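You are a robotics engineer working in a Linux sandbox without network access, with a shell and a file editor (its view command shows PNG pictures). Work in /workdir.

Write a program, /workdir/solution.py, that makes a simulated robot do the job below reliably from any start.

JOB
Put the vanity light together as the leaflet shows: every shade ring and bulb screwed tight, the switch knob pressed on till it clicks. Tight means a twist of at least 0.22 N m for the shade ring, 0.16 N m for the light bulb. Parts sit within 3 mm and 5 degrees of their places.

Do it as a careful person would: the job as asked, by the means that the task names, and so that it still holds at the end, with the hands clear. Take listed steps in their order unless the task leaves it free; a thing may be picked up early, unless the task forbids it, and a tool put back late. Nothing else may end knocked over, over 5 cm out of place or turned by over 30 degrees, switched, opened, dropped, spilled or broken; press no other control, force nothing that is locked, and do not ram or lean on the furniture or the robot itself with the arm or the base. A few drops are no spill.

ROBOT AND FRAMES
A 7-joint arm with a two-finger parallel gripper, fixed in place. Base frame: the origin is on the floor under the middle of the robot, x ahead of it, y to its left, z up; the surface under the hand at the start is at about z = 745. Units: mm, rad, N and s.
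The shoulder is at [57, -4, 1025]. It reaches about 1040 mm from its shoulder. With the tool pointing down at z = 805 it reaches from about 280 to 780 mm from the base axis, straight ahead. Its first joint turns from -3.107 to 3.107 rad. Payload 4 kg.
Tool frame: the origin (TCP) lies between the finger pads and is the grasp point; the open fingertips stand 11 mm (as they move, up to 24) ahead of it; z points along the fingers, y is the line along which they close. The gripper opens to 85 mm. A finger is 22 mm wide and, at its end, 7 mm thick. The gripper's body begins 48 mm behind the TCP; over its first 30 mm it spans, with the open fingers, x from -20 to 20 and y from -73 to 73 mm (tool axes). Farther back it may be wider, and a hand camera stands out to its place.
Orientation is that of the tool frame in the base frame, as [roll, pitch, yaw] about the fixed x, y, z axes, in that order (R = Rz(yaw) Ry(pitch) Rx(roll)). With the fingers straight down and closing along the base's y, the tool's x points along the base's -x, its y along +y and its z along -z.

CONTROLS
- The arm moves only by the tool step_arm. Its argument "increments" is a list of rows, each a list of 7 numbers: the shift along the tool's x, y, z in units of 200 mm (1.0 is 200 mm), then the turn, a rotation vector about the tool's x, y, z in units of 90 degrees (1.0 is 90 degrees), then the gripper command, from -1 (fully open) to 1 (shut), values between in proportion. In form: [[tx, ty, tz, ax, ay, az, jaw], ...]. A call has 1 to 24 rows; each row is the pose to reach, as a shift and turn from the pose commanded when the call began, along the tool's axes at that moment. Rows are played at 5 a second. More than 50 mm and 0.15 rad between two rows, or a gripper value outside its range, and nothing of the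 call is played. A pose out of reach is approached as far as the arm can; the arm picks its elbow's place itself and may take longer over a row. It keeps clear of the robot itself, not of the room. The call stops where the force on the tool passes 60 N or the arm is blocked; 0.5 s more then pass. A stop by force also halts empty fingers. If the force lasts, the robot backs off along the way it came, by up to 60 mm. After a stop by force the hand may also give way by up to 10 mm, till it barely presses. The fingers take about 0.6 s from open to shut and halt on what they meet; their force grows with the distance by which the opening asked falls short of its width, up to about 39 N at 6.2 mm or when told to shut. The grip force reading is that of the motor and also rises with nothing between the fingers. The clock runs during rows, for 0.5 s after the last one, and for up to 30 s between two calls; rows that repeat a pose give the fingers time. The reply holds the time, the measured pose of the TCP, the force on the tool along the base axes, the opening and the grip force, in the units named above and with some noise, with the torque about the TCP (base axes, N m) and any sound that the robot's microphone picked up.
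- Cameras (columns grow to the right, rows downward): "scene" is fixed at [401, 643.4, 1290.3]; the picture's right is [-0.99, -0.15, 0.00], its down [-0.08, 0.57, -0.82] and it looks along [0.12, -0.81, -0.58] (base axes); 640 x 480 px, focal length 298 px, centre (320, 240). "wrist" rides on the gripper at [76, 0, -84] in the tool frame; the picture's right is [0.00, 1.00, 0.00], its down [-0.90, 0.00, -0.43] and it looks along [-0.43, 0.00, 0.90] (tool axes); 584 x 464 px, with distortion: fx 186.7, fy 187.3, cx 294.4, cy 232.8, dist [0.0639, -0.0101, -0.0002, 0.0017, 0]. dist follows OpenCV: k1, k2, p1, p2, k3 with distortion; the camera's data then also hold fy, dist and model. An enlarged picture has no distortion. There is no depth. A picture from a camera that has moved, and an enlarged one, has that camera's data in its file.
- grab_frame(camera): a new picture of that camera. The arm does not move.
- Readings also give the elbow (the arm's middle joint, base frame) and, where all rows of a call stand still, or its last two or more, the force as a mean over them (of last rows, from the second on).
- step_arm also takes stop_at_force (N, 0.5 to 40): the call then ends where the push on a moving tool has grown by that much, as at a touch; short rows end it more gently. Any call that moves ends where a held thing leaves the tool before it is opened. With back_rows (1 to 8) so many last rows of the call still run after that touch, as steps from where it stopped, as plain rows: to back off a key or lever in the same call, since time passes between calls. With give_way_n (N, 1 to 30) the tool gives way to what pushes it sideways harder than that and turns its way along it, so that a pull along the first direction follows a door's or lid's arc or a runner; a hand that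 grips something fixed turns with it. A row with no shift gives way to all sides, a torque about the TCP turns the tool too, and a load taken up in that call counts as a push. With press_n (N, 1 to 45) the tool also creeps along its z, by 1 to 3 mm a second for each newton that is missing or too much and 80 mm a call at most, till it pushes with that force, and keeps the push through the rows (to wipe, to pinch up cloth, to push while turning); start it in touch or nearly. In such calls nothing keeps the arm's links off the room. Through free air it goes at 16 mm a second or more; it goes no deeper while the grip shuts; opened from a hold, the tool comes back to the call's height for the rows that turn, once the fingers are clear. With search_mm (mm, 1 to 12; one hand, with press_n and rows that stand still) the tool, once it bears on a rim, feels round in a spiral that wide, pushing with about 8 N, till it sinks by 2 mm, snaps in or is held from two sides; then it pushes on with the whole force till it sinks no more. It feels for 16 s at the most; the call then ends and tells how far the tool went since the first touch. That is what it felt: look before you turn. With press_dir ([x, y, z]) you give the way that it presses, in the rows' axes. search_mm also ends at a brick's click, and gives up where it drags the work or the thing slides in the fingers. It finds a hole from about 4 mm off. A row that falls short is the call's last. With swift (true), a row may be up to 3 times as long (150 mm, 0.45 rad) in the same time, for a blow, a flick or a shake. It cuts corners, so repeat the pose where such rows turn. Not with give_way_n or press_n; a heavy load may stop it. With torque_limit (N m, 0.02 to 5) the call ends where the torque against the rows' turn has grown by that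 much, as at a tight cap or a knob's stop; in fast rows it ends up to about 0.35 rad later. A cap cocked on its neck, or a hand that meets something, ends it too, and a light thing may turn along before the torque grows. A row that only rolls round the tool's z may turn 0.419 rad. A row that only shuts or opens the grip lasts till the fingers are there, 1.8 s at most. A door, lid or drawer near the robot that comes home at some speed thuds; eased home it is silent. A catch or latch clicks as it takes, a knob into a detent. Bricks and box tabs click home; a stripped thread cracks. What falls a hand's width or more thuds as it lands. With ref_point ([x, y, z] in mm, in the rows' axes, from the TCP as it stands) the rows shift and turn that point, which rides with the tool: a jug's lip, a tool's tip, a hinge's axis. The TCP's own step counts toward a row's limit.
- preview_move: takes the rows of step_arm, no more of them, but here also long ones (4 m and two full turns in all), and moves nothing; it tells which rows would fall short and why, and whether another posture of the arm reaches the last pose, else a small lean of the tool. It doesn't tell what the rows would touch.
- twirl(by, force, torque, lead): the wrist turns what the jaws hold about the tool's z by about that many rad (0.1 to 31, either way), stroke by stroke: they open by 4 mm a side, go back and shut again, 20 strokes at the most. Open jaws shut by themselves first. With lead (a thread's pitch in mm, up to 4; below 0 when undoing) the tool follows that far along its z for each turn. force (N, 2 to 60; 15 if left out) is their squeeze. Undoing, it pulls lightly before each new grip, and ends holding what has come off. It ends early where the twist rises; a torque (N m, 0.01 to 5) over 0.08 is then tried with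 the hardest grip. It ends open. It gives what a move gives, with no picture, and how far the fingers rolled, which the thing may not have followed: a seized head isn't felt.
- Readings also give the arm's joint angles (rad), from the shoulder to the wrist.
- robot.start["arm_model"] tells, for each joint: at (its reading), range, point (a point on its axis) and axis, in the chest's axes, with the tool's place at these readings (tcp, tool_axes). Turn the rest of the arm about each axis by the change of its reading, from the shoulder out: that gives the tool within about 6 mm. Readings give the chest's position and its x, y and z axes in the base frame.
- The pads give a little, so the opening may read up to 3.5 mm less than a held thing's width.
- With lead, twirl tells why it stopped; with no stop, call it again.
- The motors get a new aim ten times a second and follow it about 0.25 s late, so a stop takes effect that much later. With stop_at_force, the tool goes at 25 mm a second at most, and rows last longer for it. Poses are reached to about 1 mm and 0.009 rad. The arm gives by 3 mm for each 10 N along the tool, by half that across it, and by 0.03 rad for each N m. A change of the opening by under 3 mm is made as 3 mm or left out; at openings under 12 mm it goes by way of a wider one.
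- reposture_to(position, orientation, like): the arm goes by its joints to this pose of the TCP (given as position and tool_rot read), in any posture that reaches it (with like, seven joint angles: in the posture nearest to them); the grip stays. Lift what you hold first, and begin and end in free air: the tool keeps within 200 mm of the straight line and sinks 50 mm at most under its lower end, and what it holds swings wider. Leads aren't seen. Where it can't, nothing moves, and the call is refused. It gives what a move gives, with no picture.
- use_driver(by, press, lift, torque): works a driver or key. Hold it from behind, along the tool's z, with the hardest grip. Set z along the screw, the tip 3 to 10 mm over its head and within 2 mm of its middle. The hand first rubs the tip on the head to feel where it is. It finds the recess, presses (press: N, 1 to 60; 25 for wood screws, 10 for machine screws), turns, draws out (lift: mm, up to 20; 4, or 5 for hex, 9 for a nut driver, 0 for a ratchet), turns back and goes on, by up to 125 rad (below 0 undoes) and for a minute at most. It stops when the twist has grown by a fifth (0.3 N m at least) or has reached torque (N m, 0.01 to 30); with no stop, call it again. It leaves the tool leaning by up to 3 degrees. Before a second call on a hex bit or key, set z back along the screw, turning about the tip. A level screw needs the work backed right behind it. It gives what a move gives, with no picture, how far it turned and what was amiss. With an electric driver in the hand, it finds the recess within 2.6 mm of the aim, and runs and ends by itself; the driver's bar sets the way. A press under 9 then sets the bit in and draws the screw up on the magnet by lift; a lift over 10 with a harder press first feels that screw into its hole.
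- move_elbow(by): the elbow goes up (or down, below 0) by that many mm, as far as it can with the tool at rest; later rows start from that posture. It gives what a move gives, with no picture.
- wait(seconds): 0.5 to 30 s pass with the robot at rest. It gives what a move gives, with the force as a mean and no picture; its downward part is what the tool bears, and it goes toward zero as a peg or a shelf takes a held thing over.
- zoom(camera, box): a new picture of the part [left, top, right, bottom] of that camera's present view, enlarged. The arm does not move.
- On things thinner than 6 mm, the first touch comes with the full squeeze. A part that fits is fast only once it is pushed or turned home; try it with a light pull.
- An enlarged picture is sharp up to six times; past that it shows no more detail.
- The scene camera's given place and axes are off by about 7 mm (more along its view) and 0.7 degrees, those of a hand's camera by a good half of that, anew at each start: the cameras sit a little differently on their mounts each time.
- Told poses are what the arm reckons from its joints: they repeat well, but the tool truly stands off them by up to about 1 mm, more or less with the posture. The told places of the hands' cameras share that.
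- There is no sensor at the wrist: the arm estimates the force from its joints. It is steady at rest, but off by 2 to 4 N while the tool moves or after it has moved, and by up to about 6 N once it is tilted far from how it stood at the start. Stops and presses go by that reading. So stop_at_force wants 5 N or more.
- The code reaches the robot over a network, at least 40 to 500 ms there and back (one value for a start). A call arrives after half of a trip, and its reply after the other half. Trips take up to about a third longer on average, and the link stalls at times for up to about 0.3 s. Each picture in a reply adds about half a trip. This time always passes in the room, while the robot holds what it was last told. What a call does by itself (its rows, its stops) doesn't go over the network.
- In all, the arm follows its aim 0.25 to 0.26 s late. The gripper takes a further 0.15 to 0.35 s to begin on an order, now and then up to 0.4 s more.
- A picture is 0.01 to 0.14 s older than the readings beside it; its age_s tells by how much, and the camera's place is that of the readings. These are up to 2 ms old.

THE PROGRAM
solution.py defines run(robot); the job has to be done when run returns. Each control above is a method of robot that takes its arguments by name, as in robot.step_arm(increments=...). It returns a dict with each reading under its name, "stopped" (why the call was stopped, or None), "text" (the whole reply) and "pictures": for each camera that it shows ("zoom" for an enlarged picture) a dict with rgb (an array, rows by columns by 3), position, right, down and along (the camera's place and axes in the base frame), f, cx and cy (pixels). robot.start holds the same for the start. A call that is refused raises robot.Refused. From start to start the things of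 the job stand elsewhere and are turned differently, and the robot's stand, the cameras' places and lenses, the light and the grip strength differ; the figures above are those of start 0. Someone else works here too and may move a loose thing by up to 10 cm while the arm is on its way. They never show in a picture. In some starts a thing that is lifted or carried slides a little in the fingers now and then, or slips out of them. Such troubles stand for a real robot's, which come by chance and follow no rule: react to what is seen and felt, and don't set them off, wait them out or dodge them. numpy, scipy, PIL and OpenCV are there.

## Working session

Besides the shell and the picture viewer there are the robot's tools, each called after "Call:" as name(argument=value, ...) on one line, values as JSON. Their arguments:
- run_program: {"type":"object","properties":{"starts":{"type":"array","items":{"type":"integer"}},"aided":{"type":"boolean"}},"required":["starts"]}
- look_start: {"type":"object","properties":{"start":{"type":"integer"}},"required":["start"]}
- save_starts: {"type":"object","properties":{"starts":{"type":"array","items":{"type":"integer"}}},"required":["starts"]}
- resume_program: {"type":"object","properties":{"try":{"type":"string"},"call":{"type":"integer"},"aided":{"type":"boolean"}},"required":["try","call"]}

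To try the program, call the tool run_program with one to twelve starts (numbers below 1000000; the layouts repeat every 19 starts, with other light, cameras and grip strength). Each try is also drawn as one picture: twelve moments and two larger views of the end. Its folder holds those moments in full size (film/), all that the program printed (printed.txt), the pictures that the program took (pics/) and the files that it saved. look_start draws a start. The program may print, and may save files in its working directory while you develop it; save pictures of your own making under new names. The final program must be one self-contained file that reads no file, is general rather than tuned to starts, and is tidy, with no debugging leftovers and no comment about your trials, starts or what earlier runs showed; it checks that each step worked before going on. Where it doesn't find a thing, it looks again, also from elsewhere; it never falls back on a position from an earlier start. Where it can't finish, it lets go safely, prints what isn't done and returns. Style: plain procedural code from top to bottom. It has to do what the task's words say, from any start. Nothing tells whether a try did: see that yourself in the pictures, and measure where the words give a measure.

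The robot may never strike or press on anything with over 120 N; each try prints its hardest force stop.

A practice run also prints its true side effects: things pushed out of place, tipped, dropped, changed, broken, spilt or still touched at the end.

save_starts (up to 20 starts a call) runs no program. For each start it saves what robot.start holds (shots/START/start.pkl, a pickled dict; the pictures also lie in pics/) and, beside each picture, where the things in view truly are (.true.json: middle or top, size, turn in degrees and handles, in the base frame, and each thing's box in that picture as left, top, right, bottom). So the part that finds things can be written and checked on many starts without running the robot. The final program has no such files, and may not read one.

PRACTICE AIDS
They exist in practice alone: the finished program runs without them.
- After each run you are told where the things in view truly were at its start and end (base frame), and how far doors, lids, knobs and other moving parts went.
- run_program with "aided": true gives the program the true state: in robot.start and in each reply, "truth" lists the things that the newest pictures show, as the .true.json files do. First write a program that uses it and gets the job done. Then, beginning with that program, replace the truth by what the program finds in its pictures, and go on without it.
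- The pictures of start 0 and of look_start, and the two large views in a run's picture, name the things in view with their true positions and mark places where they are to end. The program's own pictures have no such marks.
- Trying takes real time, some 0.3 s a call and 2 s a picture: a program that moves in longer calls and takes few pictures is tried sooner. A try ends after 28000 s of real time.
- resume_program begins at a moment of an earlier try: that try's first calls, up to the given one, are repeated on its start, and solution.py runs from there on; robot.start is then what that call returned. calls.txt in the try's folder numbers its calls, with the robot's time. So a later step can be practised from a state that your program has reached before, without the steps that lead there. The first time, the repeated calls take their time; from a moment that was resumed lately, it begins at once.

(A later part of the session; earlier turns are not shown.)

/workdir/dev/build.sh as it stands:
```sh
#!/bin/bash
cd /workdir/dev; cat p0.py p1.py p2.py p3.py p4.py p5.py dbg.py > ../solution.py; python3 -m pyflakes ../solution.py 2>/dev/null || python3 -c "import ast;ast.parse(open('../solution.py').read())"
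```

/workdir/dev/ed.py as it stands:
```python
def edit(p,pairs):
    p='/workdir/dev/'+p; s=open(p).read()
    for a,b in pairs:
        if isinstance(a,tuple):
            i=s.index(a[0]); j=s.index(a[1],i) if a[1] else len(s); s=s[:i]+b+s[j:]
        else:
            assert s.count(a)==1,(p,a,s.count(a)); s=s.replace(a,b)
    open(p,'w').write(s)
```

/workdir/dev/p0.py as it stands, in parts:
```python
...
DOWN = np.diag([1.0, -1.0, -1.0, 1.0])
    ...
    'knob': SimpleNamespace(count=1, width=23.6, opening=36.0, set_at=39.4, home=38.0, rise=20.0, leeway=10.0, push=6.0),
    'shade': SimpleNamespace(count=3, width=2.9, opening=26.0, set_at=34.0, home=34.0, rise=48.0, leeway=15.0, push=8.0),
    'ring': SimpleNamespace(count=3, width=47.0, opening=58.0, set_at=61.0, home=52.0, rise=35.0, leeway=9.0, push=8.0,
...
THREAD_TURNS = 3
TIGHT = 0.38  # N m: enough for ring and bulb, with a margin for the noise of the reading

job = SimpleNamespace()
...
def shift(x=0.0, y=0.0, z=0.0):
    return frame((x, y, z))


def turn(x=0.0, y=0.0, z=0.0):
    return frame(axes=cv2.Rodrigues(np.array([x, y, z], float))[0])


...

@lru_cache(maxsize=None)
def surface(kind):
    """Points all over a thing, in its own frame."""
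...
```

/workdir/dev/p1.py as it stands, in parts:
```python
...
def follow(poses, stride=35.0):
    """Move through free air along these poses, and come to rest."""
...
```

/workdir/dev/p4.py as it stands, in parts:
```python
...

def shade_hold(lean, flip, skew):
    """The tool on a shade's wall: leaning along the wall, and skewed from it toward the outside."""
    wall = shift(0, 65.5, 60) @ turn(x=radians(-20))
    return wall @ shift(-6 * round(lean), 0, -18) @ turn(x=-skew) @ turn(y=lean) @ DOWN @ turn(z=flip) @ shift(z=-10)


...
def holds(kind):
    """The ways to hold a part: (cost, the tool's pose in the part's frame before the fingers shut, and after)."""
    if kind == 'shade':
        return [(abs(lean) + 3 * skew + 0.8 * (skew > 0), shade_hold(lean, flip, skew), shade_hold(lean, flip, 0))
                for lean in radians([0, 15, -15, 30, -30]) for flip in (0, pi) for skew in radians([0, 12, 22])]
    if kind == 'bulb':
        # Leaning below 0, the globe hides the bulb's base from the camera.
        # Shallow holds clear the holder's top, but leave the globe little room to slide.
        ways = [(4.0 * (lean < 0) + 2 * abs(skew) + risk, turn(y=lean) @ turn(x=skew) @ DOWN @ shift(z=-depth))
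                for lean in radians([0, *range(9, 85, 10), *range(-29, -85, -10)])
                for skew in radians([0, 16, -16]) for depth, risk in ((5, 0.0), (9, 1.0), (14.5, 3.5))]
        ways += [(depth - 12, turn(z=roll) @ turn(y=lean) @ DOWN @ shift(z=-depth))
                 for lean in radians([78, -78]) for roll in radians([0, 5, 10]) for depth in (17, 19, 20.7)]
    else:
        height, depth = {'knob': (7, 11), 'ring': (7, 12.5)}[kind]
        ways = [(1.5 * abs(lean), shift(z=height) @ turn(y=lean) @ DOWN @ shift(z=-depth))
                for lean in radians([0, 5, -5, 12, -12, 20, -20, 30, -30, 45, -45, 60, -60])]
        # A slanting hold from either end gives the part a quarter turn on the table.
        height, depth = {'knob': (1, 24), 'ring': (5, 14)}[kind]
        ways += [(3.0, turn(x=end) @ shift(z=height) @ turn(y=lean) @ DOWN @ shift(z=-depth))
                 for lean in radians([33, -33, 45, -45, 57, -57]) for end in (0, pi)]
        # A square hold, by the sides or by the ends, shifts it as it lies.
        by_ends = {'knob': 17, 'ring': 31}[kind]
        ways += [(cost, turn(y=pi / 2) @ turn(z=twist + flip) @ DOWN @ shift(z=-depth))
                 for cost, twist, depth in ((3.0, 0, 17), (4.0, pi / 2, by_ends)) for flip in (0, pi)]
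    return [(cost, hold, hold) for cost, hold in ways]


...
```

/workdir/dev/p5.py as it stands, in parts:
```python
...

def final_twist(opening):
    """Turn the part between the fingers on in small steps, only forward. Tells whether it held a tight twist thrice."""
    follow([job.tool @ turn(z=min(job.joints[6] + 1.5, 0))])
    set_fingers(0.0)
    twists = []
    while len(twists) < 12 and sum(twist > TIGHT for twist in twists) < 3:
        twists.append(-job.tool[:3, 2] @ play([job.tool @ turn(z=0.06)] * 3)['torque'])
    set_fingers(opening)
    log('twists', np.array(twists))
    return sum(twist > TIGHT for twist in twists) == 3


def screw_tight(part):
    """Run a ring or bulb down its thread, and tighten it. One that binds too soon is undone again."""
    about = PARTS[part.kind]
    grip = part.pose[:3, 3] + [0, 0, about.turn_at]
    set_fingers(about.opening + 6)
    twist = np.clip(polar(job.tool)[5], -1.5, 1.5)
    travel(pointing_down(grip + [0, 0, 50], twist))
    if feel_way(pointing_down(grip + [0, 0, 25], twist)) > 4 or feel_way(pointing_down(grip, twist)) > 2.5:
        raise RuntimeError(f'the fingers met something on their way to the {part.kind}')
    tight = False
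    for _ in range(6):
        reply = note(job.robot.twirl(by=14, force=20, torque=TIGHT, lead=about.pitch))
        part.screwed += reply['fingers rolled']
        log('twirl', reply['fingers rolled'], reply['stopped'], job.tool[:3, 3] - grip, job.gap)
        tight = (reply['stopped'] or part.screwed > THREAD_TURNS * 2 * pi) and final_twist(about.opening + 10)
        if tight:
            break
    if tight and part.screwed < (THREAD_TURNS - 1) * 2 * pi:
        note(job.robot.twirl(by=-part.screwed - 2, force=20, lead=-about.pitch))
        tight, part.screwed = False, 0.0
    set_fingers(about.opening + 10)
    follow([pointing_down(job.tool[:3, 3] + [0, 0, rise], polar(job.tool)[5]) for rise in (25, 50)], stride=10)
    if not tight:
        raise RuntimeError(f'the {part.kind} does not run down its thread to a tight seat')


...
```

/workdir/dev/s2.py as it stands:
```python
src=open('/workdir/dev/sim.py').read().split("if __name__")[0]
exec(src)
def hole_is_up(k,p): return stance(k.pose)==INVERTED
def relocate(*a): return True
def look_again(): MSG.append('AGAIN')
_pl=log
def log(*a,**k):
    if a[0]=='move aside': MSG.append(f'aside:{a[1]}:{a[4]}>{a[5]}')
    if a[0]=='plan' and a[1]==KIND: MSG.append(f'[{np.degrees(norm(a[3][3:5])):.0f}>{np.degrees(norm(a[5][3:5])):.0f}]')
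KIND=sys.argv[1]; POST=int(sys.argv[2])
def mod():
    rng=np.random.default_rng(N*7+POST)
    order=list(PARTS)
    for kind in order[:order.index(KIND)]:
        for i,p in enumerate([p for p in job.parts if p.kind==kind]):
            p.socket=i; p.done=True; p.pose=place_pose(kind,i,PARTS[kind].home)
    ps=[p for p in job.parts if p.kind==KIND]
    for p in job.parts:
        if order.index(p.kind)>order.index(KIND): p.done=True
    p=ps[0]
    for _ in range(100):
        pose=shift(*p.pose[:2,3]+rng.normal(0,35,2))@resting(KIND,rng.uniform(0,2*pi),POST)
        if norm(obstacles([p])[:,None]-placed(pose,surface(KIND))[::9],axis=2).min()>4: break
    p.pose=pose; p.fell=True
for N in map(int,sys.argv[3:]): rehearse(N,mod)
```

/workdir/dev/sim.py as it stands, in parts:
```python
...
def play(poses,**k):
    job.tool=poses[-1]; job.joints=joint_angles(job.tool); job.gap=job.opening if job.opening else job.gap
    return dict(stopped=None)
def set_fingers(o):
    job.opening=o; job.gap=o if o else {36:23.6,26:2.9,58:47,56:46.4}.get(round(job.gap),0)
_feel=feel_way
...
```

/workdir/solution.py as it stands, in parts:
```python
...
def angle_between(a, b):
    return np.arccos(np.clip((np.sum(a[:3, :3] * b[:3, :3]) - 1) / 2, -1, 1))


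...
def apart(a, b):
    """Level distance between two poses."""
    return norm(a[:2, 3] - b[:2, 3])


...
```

```bash
cd /workdir; python3 - <<'E'
exec(open('dev/ed.py').read())
edit('p4.py',[(('def shade_hold(lean, flip, skew):','@lru_cache(maxsize=None)\ndef holds'),'''def shade_hold(lean, flip, skew, depth):
    """The tool on a shade's wall: leaning along the wall, and skewed from it toward the outside."""
    wall = shift(0, 65.5, 60) @ turn(x=radians(-20)) @ shift(-6 * round(lean), 0, -depth)
    return wall @ turn(x=-skew) @ turn(y=lean) @ DOWN @ turn(z=flip) @ shift(z=depth - 28)


'''),
('''        return [(abs(lean) + 3 * skew + 0.8 * (skew > 0), shade_hold(lean, flip, skew), shade_hold(lean, flip, 0))
                for lean in radians([0, 15, -15, 30, -30]) for flip in (0, pi) for skew in radians([0, 12, 22])]
''','''        # A skewed hold reaches farther, and tips the shade as the fingers shut.
        skews = zip(radians([0, 12, 22, 32, 40]), (18, 18, 18, 15, 14), (0.0, 1.4, 2.0, 4.0, 5.5))
        return [(abs(lean) + risk, shade_hold(lean, flip, skew, depth), shade_hold(lean, flip, 0, depth))
                for skew, depth, risk in skews for lean in radians([0, 15, -15, 30, -30]) for flip in (0, pi)]
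''')])
edit('p0.py',[("width=2.9, opening=26.0","width=2.9, opening=30.0"),
("TIGHT = 0.38  # N m: enough for ring and bulb, with a margin for the noise of the reading",
 "# N m: the twist aimed at, and the least that counts. Both leave a margin for the noise of the reading.\nTIGHT, TIGHT_ENOUGH = 0.38, 0.30")])
edit('p5.py',[(('def final_twist(opening):','def screw_tight'),'''def final_twist(opening):
    """Turn the part between the fingers on in small steps, only forward. Tells whether it bore a tight twist."""
    follow([job.tool @ turn(z=min(job.joints[6] + 1.5, 0))])
    set_fingers(0.0)
    twists = []
    while len(twists) < 14 and sum(twist > TIGHT for twist in twists) < 3:
        twists.append(-job.tool[:3, 2] @ play([job.tool @ turn(z=0.06)] * 3)['torque'])
    set_fingers(opening)
    log('twists', np.array(twists))
    return np.mean(sorted(twists)[-3:]) > TIGHT_ENOUGH


''')])
E
sed -i 's/{36:23.6,26:2.9/{36:23.6,30:2.9/' dev/sim.py; grep -n "26" dev/s2.py | head -3
export OMP_NUM_THREADS=1; nproc; seq 0 18 | xargs -P 6 -n 1 python3 dev/sim.py 2>&1 | sort -n | cut -c1-220
```

```text
1
0 57s k1.1 (s601,20) (s486,20) (s777,20) r0.3 r0.3 r0.3 b2.5 (h49,0,5) b6.4 (h79,0,9) aside:bulb b3.3 (h69,0,5) b9.1 (h79,0,15) aside:bulb b2.7 (h49,0,5)
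1 58s k0.2 (s750,20) (s482,20) (s888,35) r0.3 r0.4 r0.3 b3.3 (h39,0,5) b8.2 (h79,0,9) aside:bulb b3.2 (h59,0,5) b9.6 (h78,-7,17) aside:bulb b3.1 (h59,0,5)
2 53s k0.2 (h79,0,5) aside:bulb (s573,20) (s763,20) (s395,20) r0.3 r0.3 r0.3 b0.7 (h0,0,5) b3.7 (h69,0,5) b4.3 (h29,-16,5)
3 43s k0.3 (s733,20) (s630,20) (s830,25) r0.3 r0.3 r0.3 b3.3 (h49,0,5) b4.9 (h69,14,5) b5.4 (h69,-14,9)
4 56s k0.6 (s750,20) (s532,20) (s800,20) r0.3 r0.3 r0.3 b0.7 (h0,0,5) b3.5 (h69,0,5) b4.0 (h69,0,5)
5 80s k0.2 (h79,0,9) aside:bulb (s466,20) (s696,20) (s863,32) r0.3 r0.3 r0.3 b0.7 (h0,0,5) b2.9 (h59,0,5) b3.4 (h49,0,5)
6 51s k0.3 (s446,20) (s609,20) (s811,20) r0.3 r0.6 r0.3 b2.9 (h59,0,5) b3.0 (h59,0,5) b6.5 (h79,0,9) aside:bulb b3.0 (h59,0,5)
7 64s k1.4 (h79,0,5) aside:bulb (h78,-3,19) aside:bulb (s666,20) (s616,20) (s868,36) r0.3 r0.6 r0.3 b2.8 (h59,0,5) b3.0 (h49,0,5) b3.2 (h39,0,5)
8 55s k0.7 (h78,0,21) aside:bulb (s729,20) (s563,20) (s450,20) r0.3 r0.3 r0.3 b2.4 (h49,0,5) b3.5 (h59,0,5) b4.3 (h49,-15,5)
9 39s k0.3 (s474,20) (s753,20) (s922,42) r0.3 r0.6 r0.3 b2.8 (h59,0,5) lean1.8 b4.2 (h69,0,5) b6.3 (h79,0,9) aside:bulb b2.9 (h59,0,5)
10 76s k0.2 (s745,20) (s473,20) (s893,42) r0.3 r0.3 r0.3 b0.7 (h0,0,5) b2.8 (h49,0,5) b9.6 (h78,13,9) aside:bulb b3.0 (h59,0,5)
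11 65s k0.8 (s612,20) (s594,20) (s787,20) r0.3 r0.3 r0.3 b0.7 (h0,0,5) b2.4 (h39,0,5) b3.6 (h69,0,5)
12 68s k0.2 (s487,20) (s787,20) (s894,42) r0.3 r0.3 r0.3 b0.7 (h0,0,5) b2.5 (h49,0,5) b12.5 (h79,0,15) aside:bulb b2.9 (h59,0,5)
13 44s k2.5 (s664,20) (s573,20) (s881,32) r0.3 r0.3 r0.4 b2.8 (h49,0,5) b3.3 (h39,0,5) b5.4 (h69,-14,9)
14 54s k0.2 (s413,20) (s693,20) (s827,20) r0.3 r0.3 r0.3 b0.7 (h0,0,5) b4.1 (h69,-14,5) b4.6 (h69,0,5)
15 69s k0.2 (h69,0,15) aside:bulb (s604,20) (s408,20) (s858,32) r0.3 r0.3 r0.3 b0.7 (h0,0,5) b3.4 (h49,15,5) b3.4 (h69,0,5)
16 50s k0.2 (h79,0,9) aside:bulb (s404,20) (s724,20) (s887,35) r0.3 r0.3 r0.3 b2.5 (h49,0,5) b4.2 (h69,0,5) binf (h78,-3,19) aside:bulb b3.2 (h59,0,5)
17 35s k0.3 (s734,20) (s455,20) (s839,32) r0.3 r0.3 r0.3 b2.9 (h49,0,5) b4.1 (h19,0,5) b5.6 (h69,0,9)
18 44s k0.2 (h79,0,15) aside:bulb (s373,20) (s708,20) (s815,20) r0.3 r0.3 r0.3 b2.7 (h59,0,5) b2.8 (h49,0,5) b10.4 (h79,0,5) aside:bulb b2.5 (h49,0,5)
```

```bash
cd /workdir
cat > dev/scen4.py <<'E'


_transfers = transfers
def transfers(part, goal, rise, now=None, then=None):
    options = _transfers(part, goal, rise, now, then)
    if part.kind == 'shade' and apart(part.pose, shift(60, 0)) > 850:
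        steep = [o for o in options if angle_between(o[1], o[2]) > radians(38)] or [o for o in options if angle_between(o[1], o[2]) > radians(30)]
        log('steep', len(steep), len(options))
        return steep or options
    return options
_next = next_step
def next_step():
    if all(p.done for p in job.parts if p.kind == 'shade'):
        for p in job.parts: p.done = True
        return
    _next()
E
bash dev/build.sh; cat dev/scen4.py >> solution.py; python3 -c "import ast;ast.parse(open('solution.py').read())"
```

```text
(no output)
```

Call:
run_program(starts=[123,96,105,107,108,111,100,102], aided=true)

```text
start 123: the program ran to its end; ended at 344 s after 195 calls; force stops 0; side effects: none; picture: runs/033_start123/film.png
truly, at the start (base frame, mm): lamp bar middle [694.0, 207.0, 781.0], turned -87.0 degrees; glass shade middle [793.0, 663.0, 775.0], turned 145.0 degrees; glass shade middle [537.0, 661.0, 775.0], turned -141.0 degrees; glass shade middle [522.0, -169.0, 775.0], turned -180.0 degrees; shade ring middle [565.0, 469.0, 760.0], turned -158.0 degrees; light bulb middle [455.0, 462.0, 765.0], turned 15.0 degrees; shade ring middle [467.0, 323.0, 760.0], turned -86.0 degrees; light bulb middle [497.0, 233.0, 765.0], turned -99.0 degrees; shade ring middle [423.0, 108.0, 760.0], turned 4.0 degrees; light bulb middle [663.0, -153.0, 765.0], turned 139.0 degrees; switch knob middle [574.0, 14.0, 756.0], turned 100.0 degrees; bulb holder middle [510.0, 90.0, 756.0], turned -90.0 degrees
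truly, at the end (base frame, mm): lamp bar middle [694.0, 207.0, 781.0], turned -87.0 degrees; glass shade middle [694.0, 207.0, 809.0], turned 93.0 degrees; glass shade middle [685.0, 366.0, 809.0], turned -147.0 degrees; glass shade middle [702.0, 48.0, 809.0], turned -146.0 degrees; shade ring middle [565.0, 469.0, 760.0], turned -158.0 degrees; light bulb middle [455.0, 462.0, 765.0], turned 15.0 degrees; shade ring middle [467.0, 323.0, 760.0], turned -86.0 degrees; light bulb middle [497.0, 233.0, 765.0], turned -99.0 degrees; shade ring middle [423.0, 108.0, 760.0], turned 4.0 degrees; light bulb middle [663.0, -153.0, 765.0], turned 139.0 degrees; switch knob middle [707.0, -44.0, 783.0], turned 76.0 degrees; bulb holder middle [510.0, 90.0, 756.0], turned -90.0 degrees
Trouble: the fingers did not close on the shade (gap 0.0).
The vanity light is assembled.

start 96: the program ran to its end; ended at 312 s after 175 calls; force stops 0; side effects: none; picture: runs/033_start96/film.png
truly, at the start (base frame, mm): lamp bar middle [615.0, 270.0, 781.0], turned -90.0 degrees; glass shade middle [801.0, 598.0, 775.0], turned -160.0 degrees; glass shade middle [475.0, 689.0, 775.0], turned -117.0 degrees; glass shade middle [494.0, -131.0, 775.0], turned -99.0 degrees; shade ring middle [384.0, 231.0, 760.0], turned 176.0 degrees; light bulb middle [413.0, 312.0, 765.0], turned -27.0 degrees; shade ring middle [480.0, 430.0, 760.0], turned 82.0 degrees; light bulb middle [380.0, 125.0, 765.0], turned -174.0 degrees; shade ring middle [482.0, 345.0, 760.0], turned 101.0 degrees; light bulb middle [408.0, 63.0, 765.0], turned 21.0 degrees; switch knob middle [728.0, -70.0, 756.0], turned 129.0 degrees; bulb holder middle [460.0, 140.0, 756.0], turned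 -90.0 degrees
truly, at the end (base frame, mm): lamp bar middle [615.0, 270.0, 781.0], turned -90.0 degrees; glass shade middle [616.0, 271.0, 809.0], turned -150.0 degrees; glass shade middle [615.0, 431.0, 809.0], turned -150.0 degrees; glass shade middle [615.0, 111.0, 809.0], turned -90.0 degrees; shade ring middle [384.0, 231.0, 760.0], turned 176.0 degrees; light bulb middle [413.0, 312.0, 765.0], turned -27.0 degrees; shade ring middle [480.0, 430.0, 760.0], turned 82.0 degrees; light bulb middle [380.0, 125.0, 765.0], turned -174.0 degrees; shade ring middle [482.0, 345.0, 760.0], turned 101.0 degrees; light bulb middle [408.0, 63.0, 765.0], turned 21.0 degrees; switch knob middle [615.0, 18.0, 783.0], turned 143.0 degrees; bulb holder middle [460.0, 140.0, 756.0], turned -90.0 degrees; leaflet middle [882.0, 250.0, 878.0], turned -98.0 degrees
The vanity light is assembled.

start 105: the program ran to its end; ended at 358 s after 178 calls; force stops 0; side effects: none; picture: runs/033_start105/film.png
truly, at the start (base frame, mm): lamp bar middle [615.0, 220.0, 781.0], turned -90.0 degrees; glass shade middle [805.0, 596.0, 775.0], turned -16.0 degrees; glass shade middle [526.0, 645.0, 775.0], turned -76.0 degrees; glass shade middle [480.0, -184.0, 775.0], turned 85.0 degrees; shade ring middle [492.0, 387.0, 760.0], turned -53.0 degrees; light bulb middle [486.0, 159.0, 790.0], turned -96.0 degrees; shade ring middle [413.0, 307.0, 760.0], turned -100.0 degrees; light bulb middle [390.0, -3.0, 765.0], turned 49.0 degrees; shade ring middle [503.0, 284.0, 760.0], turned -148.0 degrees; light bulb middle [732.0, -90.0, 765.0], turned -28.0 degrees; switch knob middle [393.0, 61.0, 756.0], turned -143.0 degrees; bulb holder middle [477.0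, 85.0, 756.0], turned -96.0 degrees
truly, at the end (base frame, mm): lamp bar middle [615.0, 220.0, 781.0], turned -90.0 degrees; glass shade middle [615.0, 220.0, 809.0], turned -30.0 degrees; glass shade middle [615.0, 380.0, 809.0], turned -90.0 degrees; glass shade middle [615.0, 60.0, 809.0], turned 90.0 degrees; shade ring middle [492.0, 387.0, 760.0], turned -53.0 degrees; light bulb middle [486.0, 159.0, 790.0], turned -96.0 degrees; shade ring middle [413.0, 307.0, 760.0], turned -100.0 degrees; light bulb middle [390.0, -3.0, 765.0], turned 49.0 degrees; shade ring middle [503.0, 284.0, 760.0], turned -148.0 degrees; light bulb middle [732.0, -90.0, 765.0], turned -28.0 degrees; switch knob middle [615.0, -32.0, 783.0], turned -157.0 degrees; bulb holder middle [477.0, 85.0, 756.0], turned -96.0 degrees; leaflet middle [890.0, 163.0, 878.0], turned -82.0 degrees
The vanity light is assembled.

start 107: the program ran to its end; ended at 356 s after 198 calls; force stops 0; side effects: none; picture: runs/033_start107/film.png
truly, at the start (base frame, mm): lamp bar middle [565.0, 270.0, 781.0], turned -90.0 degrees; glass shade middle [732.0, 686.0, 775.0], turned 4.0 degrees; glass shade middle [477.0, 737.0, 775.0], turned 9.0 degrees; glass shade middle [534.0, -134.0, 775.0], turned -127.0 degrees; shade ring middle [451.0, 521.0, 760.0], turned 145.0 degrees; light bulb middle [347.0, 212.0, 765.0], turned -33.0 degrees; shade ring middle [372.0, 431.0, 760.0], turned 140.0 degrees; light bulb middle [410.0, 140.0, 790.0], turned -90.0 degrees; shade ring middle [381.0, 327.0, 760.0], turned 133.0 degrees; light bulb middle [788.0, 33.0, 765.0], turned 97.0 degrees; switch knob middle [472.0, 141.0, 756.0], turned 61.0 degrees; bulb holder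 middle [410.0, 140.0, 756.0], turned -90.0 degrees; leaflet middle [800.0, 325.0, 878.0], turned -91.0 degrees
truly, at the end (base frame, mm): lamp bar middle [565.0, 270.0, 781.0], turned -90.0 degrees; glass shade middle [566.0, 270.0, 809.0], turned -30.0 degrees; glass shade middle [566.0, 429.0, 809.0], turned -30.0 degrees; glass shade middle [565.0, 109.0, 809.0], turned -90.0 degrees; shade ring middle [451.0, 521.0, 760.0], turned 145.0 degrees; light bulb middle [347.0, 212.0, 765.0], turned -33.0 degrees; shade ring middle [372.0, 431.0, 760.0], turned 140.0 degrees; light bulb middle [410.0, 140.0, 790.0], turned -90.0 degrees; shade ring middle [381.0, 327.0, 760.0], turned 133.0 degrees; light bulb middle [788.0, 33.0, 765.0], turned 97.0 degrees; switch knob middle [565.0, 18.0, 783.0], turned 49.0 degrees; bulb holder middle [410.0, 140.0, 756.0], turned -90.0 degrees; leaflet middle [800.0, 325.0, 878.0], turned -91.0 degrees
Trouble: the lamp bar cannot be found.
The vanity light is assembled.

start 108: the program ran to its end; ended at 310 s after 177 calls; force stops 0; side effects: none; picture: runs/033_start108/film.png
truly, at the start (base frame, mm): lamp bar middle [659.0, 120.0, 781.0], turned -90.0 degrees; glass shade middle [871.0, 478.0, 775.0], turned 9.0 degrees; glass shade middle [535.0, 527.0, 775.0], turned 59.0 degrees; glass shade middle [531.0, -299.0, 775.0], turned -103.0 degrees; shade ring middle [517.0, 173.0, 760.0], turned 93.0 degrees; light bulb middle [400.0, -91.0, 762.0], turned 177.0 degrees; shade ring middle [464.0, 248.0, 760.0], turned 10.0 degrees; light bulb middle [586.0, -167.0, 765.0], turned -62.0 degrees; shade ring middle [764.0, 52.0, 760.0], turned -175.0 degrees; light bulb middle [417.0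, 36.0, 765.0], turned -154.0 degrees; switch knob middle [848.0, -151.0, 756.0], turned 29.0 degrees; bulb holder middle [510.0, -10.0, 756.0], turned -90.0 degrees
truly, at the end (base frame, mm): lamp bar middle [659.0, 120.0, 781.0], turned -90.0 degrees; glass shade middle [659.0, 120.0, 809.0], turned -30.0 degrees; glass shade middle [659.0, 281.0, 809.0], turned 30.0 degrees; glass shade middle [660.0, -39.0, 809.0], turned -90.0 degrees; shade ring middle [517.0, 173.0, 760.0], turned 93.0 degrees; light bulb middle [400.0, -91.0, 762.0], turned 177.0 degrees; shade ring middle [464.0, 248.0, 760.0], turned 10.0 degrees; light bulb middle [586.0, -167.0, 765.0], turned -62.0 degrees; shade ring middle [764.0, 52.0, 760.0], turned -175.0 degrees; light bulb middle [417.0, 36.0, 765.0], turned -154.0 degrees; switch knob middle [658.0, -132.0, 783.0], turned 76.0 degrees; bulb holder middle [510.0, -10.0, 756.0], turned -90.0 degrees; leaflet middle [936.0, 106.0, 878.0], turned -94.0 degrees
The vanity light is assembled.

start 111: the program ran to its end; ended at 395 s after 210 calls; force stops 0; side effects: none; picture: runs/033_start111/film.png
truly, at the start (base frame, mm): lamp bar middle [565.0, 170.0, 781.0], turned -90.0 degrees; glass shade middle [794.0, 601.0, 775.0], turned 29.0 degrees; glass shade middle [527.0, 597.0, 775.0], turned -103.0 degrees; glass shade middle [375.0, -191.0, 775.0], turned 58.0 degrees; shade ring middle [418.0, 432.0, 760.0], turned 89.0 degrees; light bulb middle [357.0, 27.0, 765.0], turned 35.0 degrees; shade ring middle [433.0, 240.0, 760.0], turned -5.0 degrees; light bulb middle [690.0, 145.0, 765.0], turned -12.0 degrees; shade ring middle [405.0, 360.0, 760.0], turned 82.0 degrees; light bulb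 middle [776.0, -50.0, 765.0], turned -41.0 degrees; switch knob middle [672.0, -273.0, 756.0], turned 101.0 degrees
truly, at the end (base frame, mm): lamp bar middle [565.0, 170.0, 781.0], turned -90.0 degrees; glass shade middle [566.0, 170.0, 809.0], turned 30.0 degrees; glass shade middle [565.0, 331.0, 809.0], turned -150.0 degrees; glass shade middle [565.0, 10.0, 809.0], turned 90.0 degrees; shade ring middle [418.0, 432.0, 760.0], turned 89.0 degrees; light bulb middle [357.0, 27.0, 765.0], turned 35.0 degrees; shade ring middle [433.0, 240.0, 760.0], turned -5.0 degrees; light bulb middle [663.0, -203.0, 765.0], turned 100.0 degrees; shade ring middle [405.0, 360.0, 760.0], turned 82.0 degrees; light bulb middle [776.0, -50.0, 765.0], turned -41.0 degrees; switch knob middle [565.0, -82.0, 783.0], turned 115.0 degrees; bulb holder middle [410.0, 40.0, 756.0], turned -90.0 degrees; leaflet middle [825.0, 266.0, 878.0], turned -93.0 degrees
Trouble: the fingers met something on their way to the shade.
The vanity light is assembled.

start 100: the program ran to its end; ended at 375 s after 206 calls; force stops 0; side effects: none; picture: runs/033_start100/film.png
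truly, at the start (base frame, mm): lamp bar middle [615.0, 170.0, 781.0], turned -90.0 degrees; glass shade middle [786.0, 576.0, 775.0], turned -175.0 degrees; glass shade middle [542.0, 583.0, 775.0], turned -86.0 degrees; glass shade middle [487.0, -257.0, 775.0], turned -116.0 degrees; shade ring middle [470.0, 323.0, 760.0], turned 106.0 degrees; light bulb middle [465.0, 193.0, 765.0], turned -73.0 degrees; shade ring middle [376.0, 180.0, 760.0], turned 113.0 degrees; light bulb middle [484.0, 13.0, 790.0], turned -95.0 degrees; shade ring middle [375.0, 47.0, 760.0], turned -163.0 degrees; light bulb middle [388.0, -73.0, 765.0], turned 178.0 degrees; switch knob middle [648.0, -182.0, 756.0], turned -15.0 degrees
truly, at the end (base frame, mm): lamp bar middle [615.0, 170.0, 781.0], turned -90.0 degrees; glass shade middle [616.0, 169.0, 809.0], turned 150.0 degrees; glass shade middle [615.0, 330.0, 809.0], turned -90.0 degrees; glass shade middle [615.0, 10.0, 809.0], turned -90.0 degrees; shade ring middle [470.0, 323.0, 760.0], turned 106.0 degrees; light bulb middle [484.0, 226.0, 765.0], turned 108.0 degrees; shade ring middle [376.0, 180.0, 760.0], turned 113.0 degrees; light bulb middle [484.0, 13.0, 790.0], turned -95.0 degrees; shade ring middle [375.0, 47.0, 760.0], turned -163.0 degrees; light bulb middle [388.0, -73.0, 765.0], turned 178.0 degrees; switch knob middle [615.0, -82.0, 783.0], turned 0.0 degrees; bulb holder middle [484.0, 13.0, 756.0], turned -95.0 degrees; leaflet middle [886.0, 60.0, 878.0], turned -96.0 degrees
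The vanity light is assembled.

start 102: the program ran to its end; ended at 390 s after 213 calls; force stops 0; side effects: none; picture: runs/033_start102/film.png
truly, at the start (base frame, mm): lamp bar middle [715.0, 120.0, 781.0], turned -90.0 degrees; glass shade middle [781.0, 570.0, 775.0], turned -150.0 degrees; glass shade middle [561.0, 451.0, 775.0], turned 95.0 degrees; glass shade middle [713.0, -271.0, 775.0], turned 78.0 degrees; shade ring middle [604.0, 284.0, 760.0], turned 88.0 degrees; light bulb middle [615.0, -24.0, 765.0], turned -107.0 degrees; shade ring middle [518.0, 294.0, 760.0], turned -76.0 degrees; light bulb middle [597.0, 183.0, 765.0], turned 19.0 degrees; shade ring middle [505.0, 156.0, 760.0], turned 29.0 degrees; light bulb middle [480.0, -97.0, 765.0], turned -172.0 degrees; switch knob middle [813.0, 117.0, 756.0], turned 114.0 degrees; bulb holder middle [560.0, -10.0, 756.0], turned -90.0 degrees
truly, at the end (base frame, mm): lamp bar middle [715.0, 120.0, 781.0], turned -90.0 degrees; glass shade middle [716.0, 120.0, 809.0], turned -150.0 degrees; glass shade middle [716.0, 280.0, 809.0], turned 90.0 degrees; glass shade middle [715.0, -40.0, 809.0], turned 90.0 degrees; shade ring middle [604.0, 284.0, 760.0], turned 88.0 degrees; light bulb middle [590.0, -169.0, 765.0], turned 58.0 degrees; shade ring middle [518.0, 294.0, 760.0], turned -76.0 degrees; light bulb middle [592.0, 194.0, 765.0], turned -98.0 degrees; shade ring middle [505.0, 156.0, 760.0], turned 29.0 degrees; light bulb middle [480.0, -97.0, 765.0], turned -172.0 degrees; switch knob middle [715.0, -132.0, 783.0], turned 100.0 degrees; bulb holder middle [560.0, -10.0, 756.0], turned -90.0 degrees
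The vanity light is assembled.
```

```bash
cd /workdir; for s in 123 96 105 107 108 111 100 102; do echo "== $s"; grep -E "steep|plan shade|hold shade|put on shade|PRINT|>>.*(left|thud)|relocate" runs/033_start$s/log.txt | grep -v assembled | tail -9 | cut -c1-200; done
```

```text
== 123
[140 242s] relocate shade [29.33 62.33 -0.46] | true-est [0.9 1.4 0.1] tilt 0 est 0
[143 245s] plan shade pick [ -0.31 459.09 796.9    0.26  -0.23  -0.73] place [ -0.02 613.96 831.08   0.31  -0.15  -0.45] hold [  -0.  -31. -177.] 81.82
[153 267s] hold shade 0.75 [ 0.14 -0.88 -0.08] [ 0.14 -0.16  0.03] | true-est [-0.3 -0.1  1.1] tilt 1 est 0
[158 276s] put on shade [-0.03  0.01 -0.46]
[166 289s] steep 13 27
[170 296s] steep 13 27
[172 296s] plan shade pick [  0.72 916.2  798.     0.26  -1.02   1.82] place [  0.34 603.6  838.6   -0.1   -0.33   1.28] hold [-60.   0.   0.] 90.58
[183 322s] hold shade 0.81 [-1.26  0.58  6.13] [-0.38 -0.78  0.  ] | true-est [ 0.4 -0.1  1.3] tilt 1 est 1
[188 332s] put on shade [ 0.59  0.35 -0.71]
== 96
[117 210s] steep 3 28
[123 217s] plan shade pick [ -0.18 481.72 797.3   -0.3    0.17  -0.51] place [  0.27 609.72 831.58  -0.24   0.25  -0.8 ] hold [-20.   0.   0.] 81.82
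[133 238s] hold shade 0.76 [-0.23  0.2   0.57] [-0.33 -0.09 -0.11] | true-est [-0.5  0.3 -0.6] tilt 1 est 1
[138 248s] put on shade [-0.23  0.09  0.08]
[146 260s] steep 2 18
[150 268s] steep 2 18
[152 268s] plan shade pick [  0.73 903.73 798.58  -0.61  -0.88   0.81] place [  0.5  557.77 838.65   0.07  -0.43   1.12] hold [-60. -14.   8.] 90.18
[163 292s] hold shade 0.77 [-0.83  0.76  4.81] [-0.63 -0.11 -0.21] | true-est [-0.3  0.6 -0.7] tilt 1 est 1
[168 302s] put on shade [0.4  0.87 0.09]
== 105
[118 238s] steep 10 49
[126 250s] plan shade pick [ -0.28 474.6  796.76  -0.33   0.11  -0.33] place [  0.19 596.87 831.08  -0.26   0.23  -0.72] hold [-20.   0.   0.] 81.82
[136 273s] hold shade 0.75 [-0.19  0.86  0.29] [-0.23 -0.43 -0.28] | true-est [0.1 0.5 0.4] tilt 0 est 0
[141 284s] put on shade [0.59 0.84 0.4 ]
[149 299s] steep 6 27
[153 308s] steep 6 27
[155 308s] plan shade pick [  0.71 887.45 797.98  -0.47  -0.94   1.11] place [  0.42 536.22 838.59  -0.14  -0.32   1.15] hold [-60.   0.   0.] 90.58
[166 335s] hold shade 0.82 [-0.02 -0.14  5.61] [0.27 0.28 0.09] | true-est [ 0.1 -0.5  1.1] tilt 1 est 0
[171 347s] put on shade [ 0.45  1.06 -0.46]
== 107
[140 247s] steep 21 54
[146 254s] plan shade pick [  1.09 787.82 797.34  -0.14  -0.32   1.17] place [  0.77 616.81 831.47  -0.24  -0.25   0.8 ] hold [-20.   0.   0.] 81.82
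[156 277s] hold shade 0.75 [ 0.29 -0.27  1.22] [-0.04 -0.3  -0.2 ] | true-est [-0.1 -0.6 -0.7] tilt 0 est 0
[161 287s] put on shade [0.19 0.64 0.05]
[169 301s] steep 4 20
[173 308s] steep 4 20
[175 308s] plan shade pick [  0.81 888.3  798.71  -0.23  -1.02   1.35] place [  0.55 515.6  838.99  -0.18  -0.3    1.02] hold [-60.   0.   0.] 90.58
[186 335s] hold shade 0.66 [ 1.42 -0.28  5.29] [ 0.23  0.72 -0.16] | true-est [ 0.7 -0.7 -0.1] tilt 0 est 1
[191 346s] put on shade [-0.37  0.9   0.03]
== 108
[120 211s] steep 12 61
[126 218s] plan shade pick [ -0.46 572.86 797.37  -0.33   0.1   -0.29] place [  0.02 630.8  831.62  -0.3    0.18  -0.55] hold [-20.   0.   0.] 81.82
[136 239s] hold shade 0.7 [ 0.25 -0.06  0.32] [-0.18 -0.42 -0.33] | true-est [-0.9  0.4 -0.2] tilt 1 est 1
[141 248s] put on shade [ 0.73  0.13 -0.33]
[149 261s] steep 9 37
[153 267s] steep 9 37
[155 267s] plan shade pick [  0.59 895.12 798.61  -0.65  -0.85   0.77] place [  0.3  590.4  838.69  -0.27  -0.34   0.27] hold [-60. -14.   8.] 90.18
[165 290s] hold shade 0.74 [-1.07  0.94  5.01] [-0.39 -0.18 -0.39] | true-est [-0.5 -0.1 -0.5] tilt 0 est 0
[170 301s] put on shade [ 0.21  0.32 -0.12]
== 111
[155 294s] relocate shade [ 35.37 -35.01   0.27] | true-est [-0.9  0.2 -0.4] tilt 0 est 0
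[158 296s] plan shade pick [ -0.71 390.98 797.75   0.33  -0.12  -0.37] place [ -0.09 476.01 831.64   0.32  -0.15  -0.43] hold [  -0.  -31. -177.] 81.82
[168 318s] hold shade 0.67 [ 0.42 -0.75 -0.14] [ 0.24 -0.35  0.41] | true-est [ 0.1  0.1 -0.2] tilt 1 est 1
[173 328s] put on shade [-0.   -0.12 -0.25]
[181 341s] steep 19 46
[185 348s] steep 19 46
[187 348s] plan shade pick [  0.74 893.54 798.63  -0.71  -0.77   0.82] place [  0.37 471.2  839.15  -0.13  -0.33   1.2 ] hold [-60.   0.   0.] 90.58
[198 374s] hold shade 0.84 [-0.05  0.06  4.83] [-0.35 -0.35 -0.09] | true-est [0.7 0.7 0.2] tilt 1 est 1
[203 385s] put on shade [ 0.74  0.41 -0.34]
== 100
[149 270s] steep 33 111
[155 277s] plan shade pick [  0.86 695.56 797.16   0.09  -0.34  -1.3 ] place [  0.49 591.36 831.35   0.19  -0.3   -1.01] hold [  -0.  -31. -177.] 81.82
[165 300s] hold shade 0.68 [ 0.23 -0.81  3.12] [ 0.42 -0.23  0.33] | true-est [-0.1  0.2  0.7] tilt 0 est 1
[170 309s] put on shade [ 0.49  0.02 -0.18]
[178 323s] steep 12 46
[182 330s] steep 12 46
[184 330s] plan shade pick [  0.68 853.55 798.68  -0.08  -1.04   1.5 ] place [  0.33 518.33 838.87  -0.11  -0.33   1.24] hold [-60.   0.   0.] 90.58
[194 354s] hold shade 0.74 [0.92 0.44 4.77] [-0.29  0.19 -0.24] | true-est [ 0.3 -0.1  0.1] tilt 1 est 1
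[199 365s] put on shade [ 0.31 -0.45 -0.1 ]
== 102
[155 288s] steep 11 97
[161 295s] plan shade pick [  0.69 617.   796.69   0.15  -0.31  -1.12] place [  0.35 662.98 831.03   0.22  -0.27  -0.87] hold [  -0.  -31. -177.] 81.82
[171 316s] hold shade 0.7 [ 0.05 -1.35 -0.11] [ 0.25  0.19 -0.03] | true-est [-1.2  0.2  0.1] tilt 1 est 1
[176 324s] put on shade [0.4  0.21 0.23]
[184 338s] steep 14 50
[188 345s] steep 14 50
[190 345s] plan shade pick [  0.72 862.88 798.27  -0.69  -0.79   0.85] place [  0.2  601.47 838.55  -0.07  -0.34   1.37] hold [-60.   0.   0.] 90.58
[201 369s] hold shade 0.85 [-0.29  0.78  5.55] [-0.44 -0.76  0.02] | true-est [ 0.4  1.6 -0.1] tilt 0 est 1
[206 379s] put on shade [ 0.07  0.22 -0.05]
```

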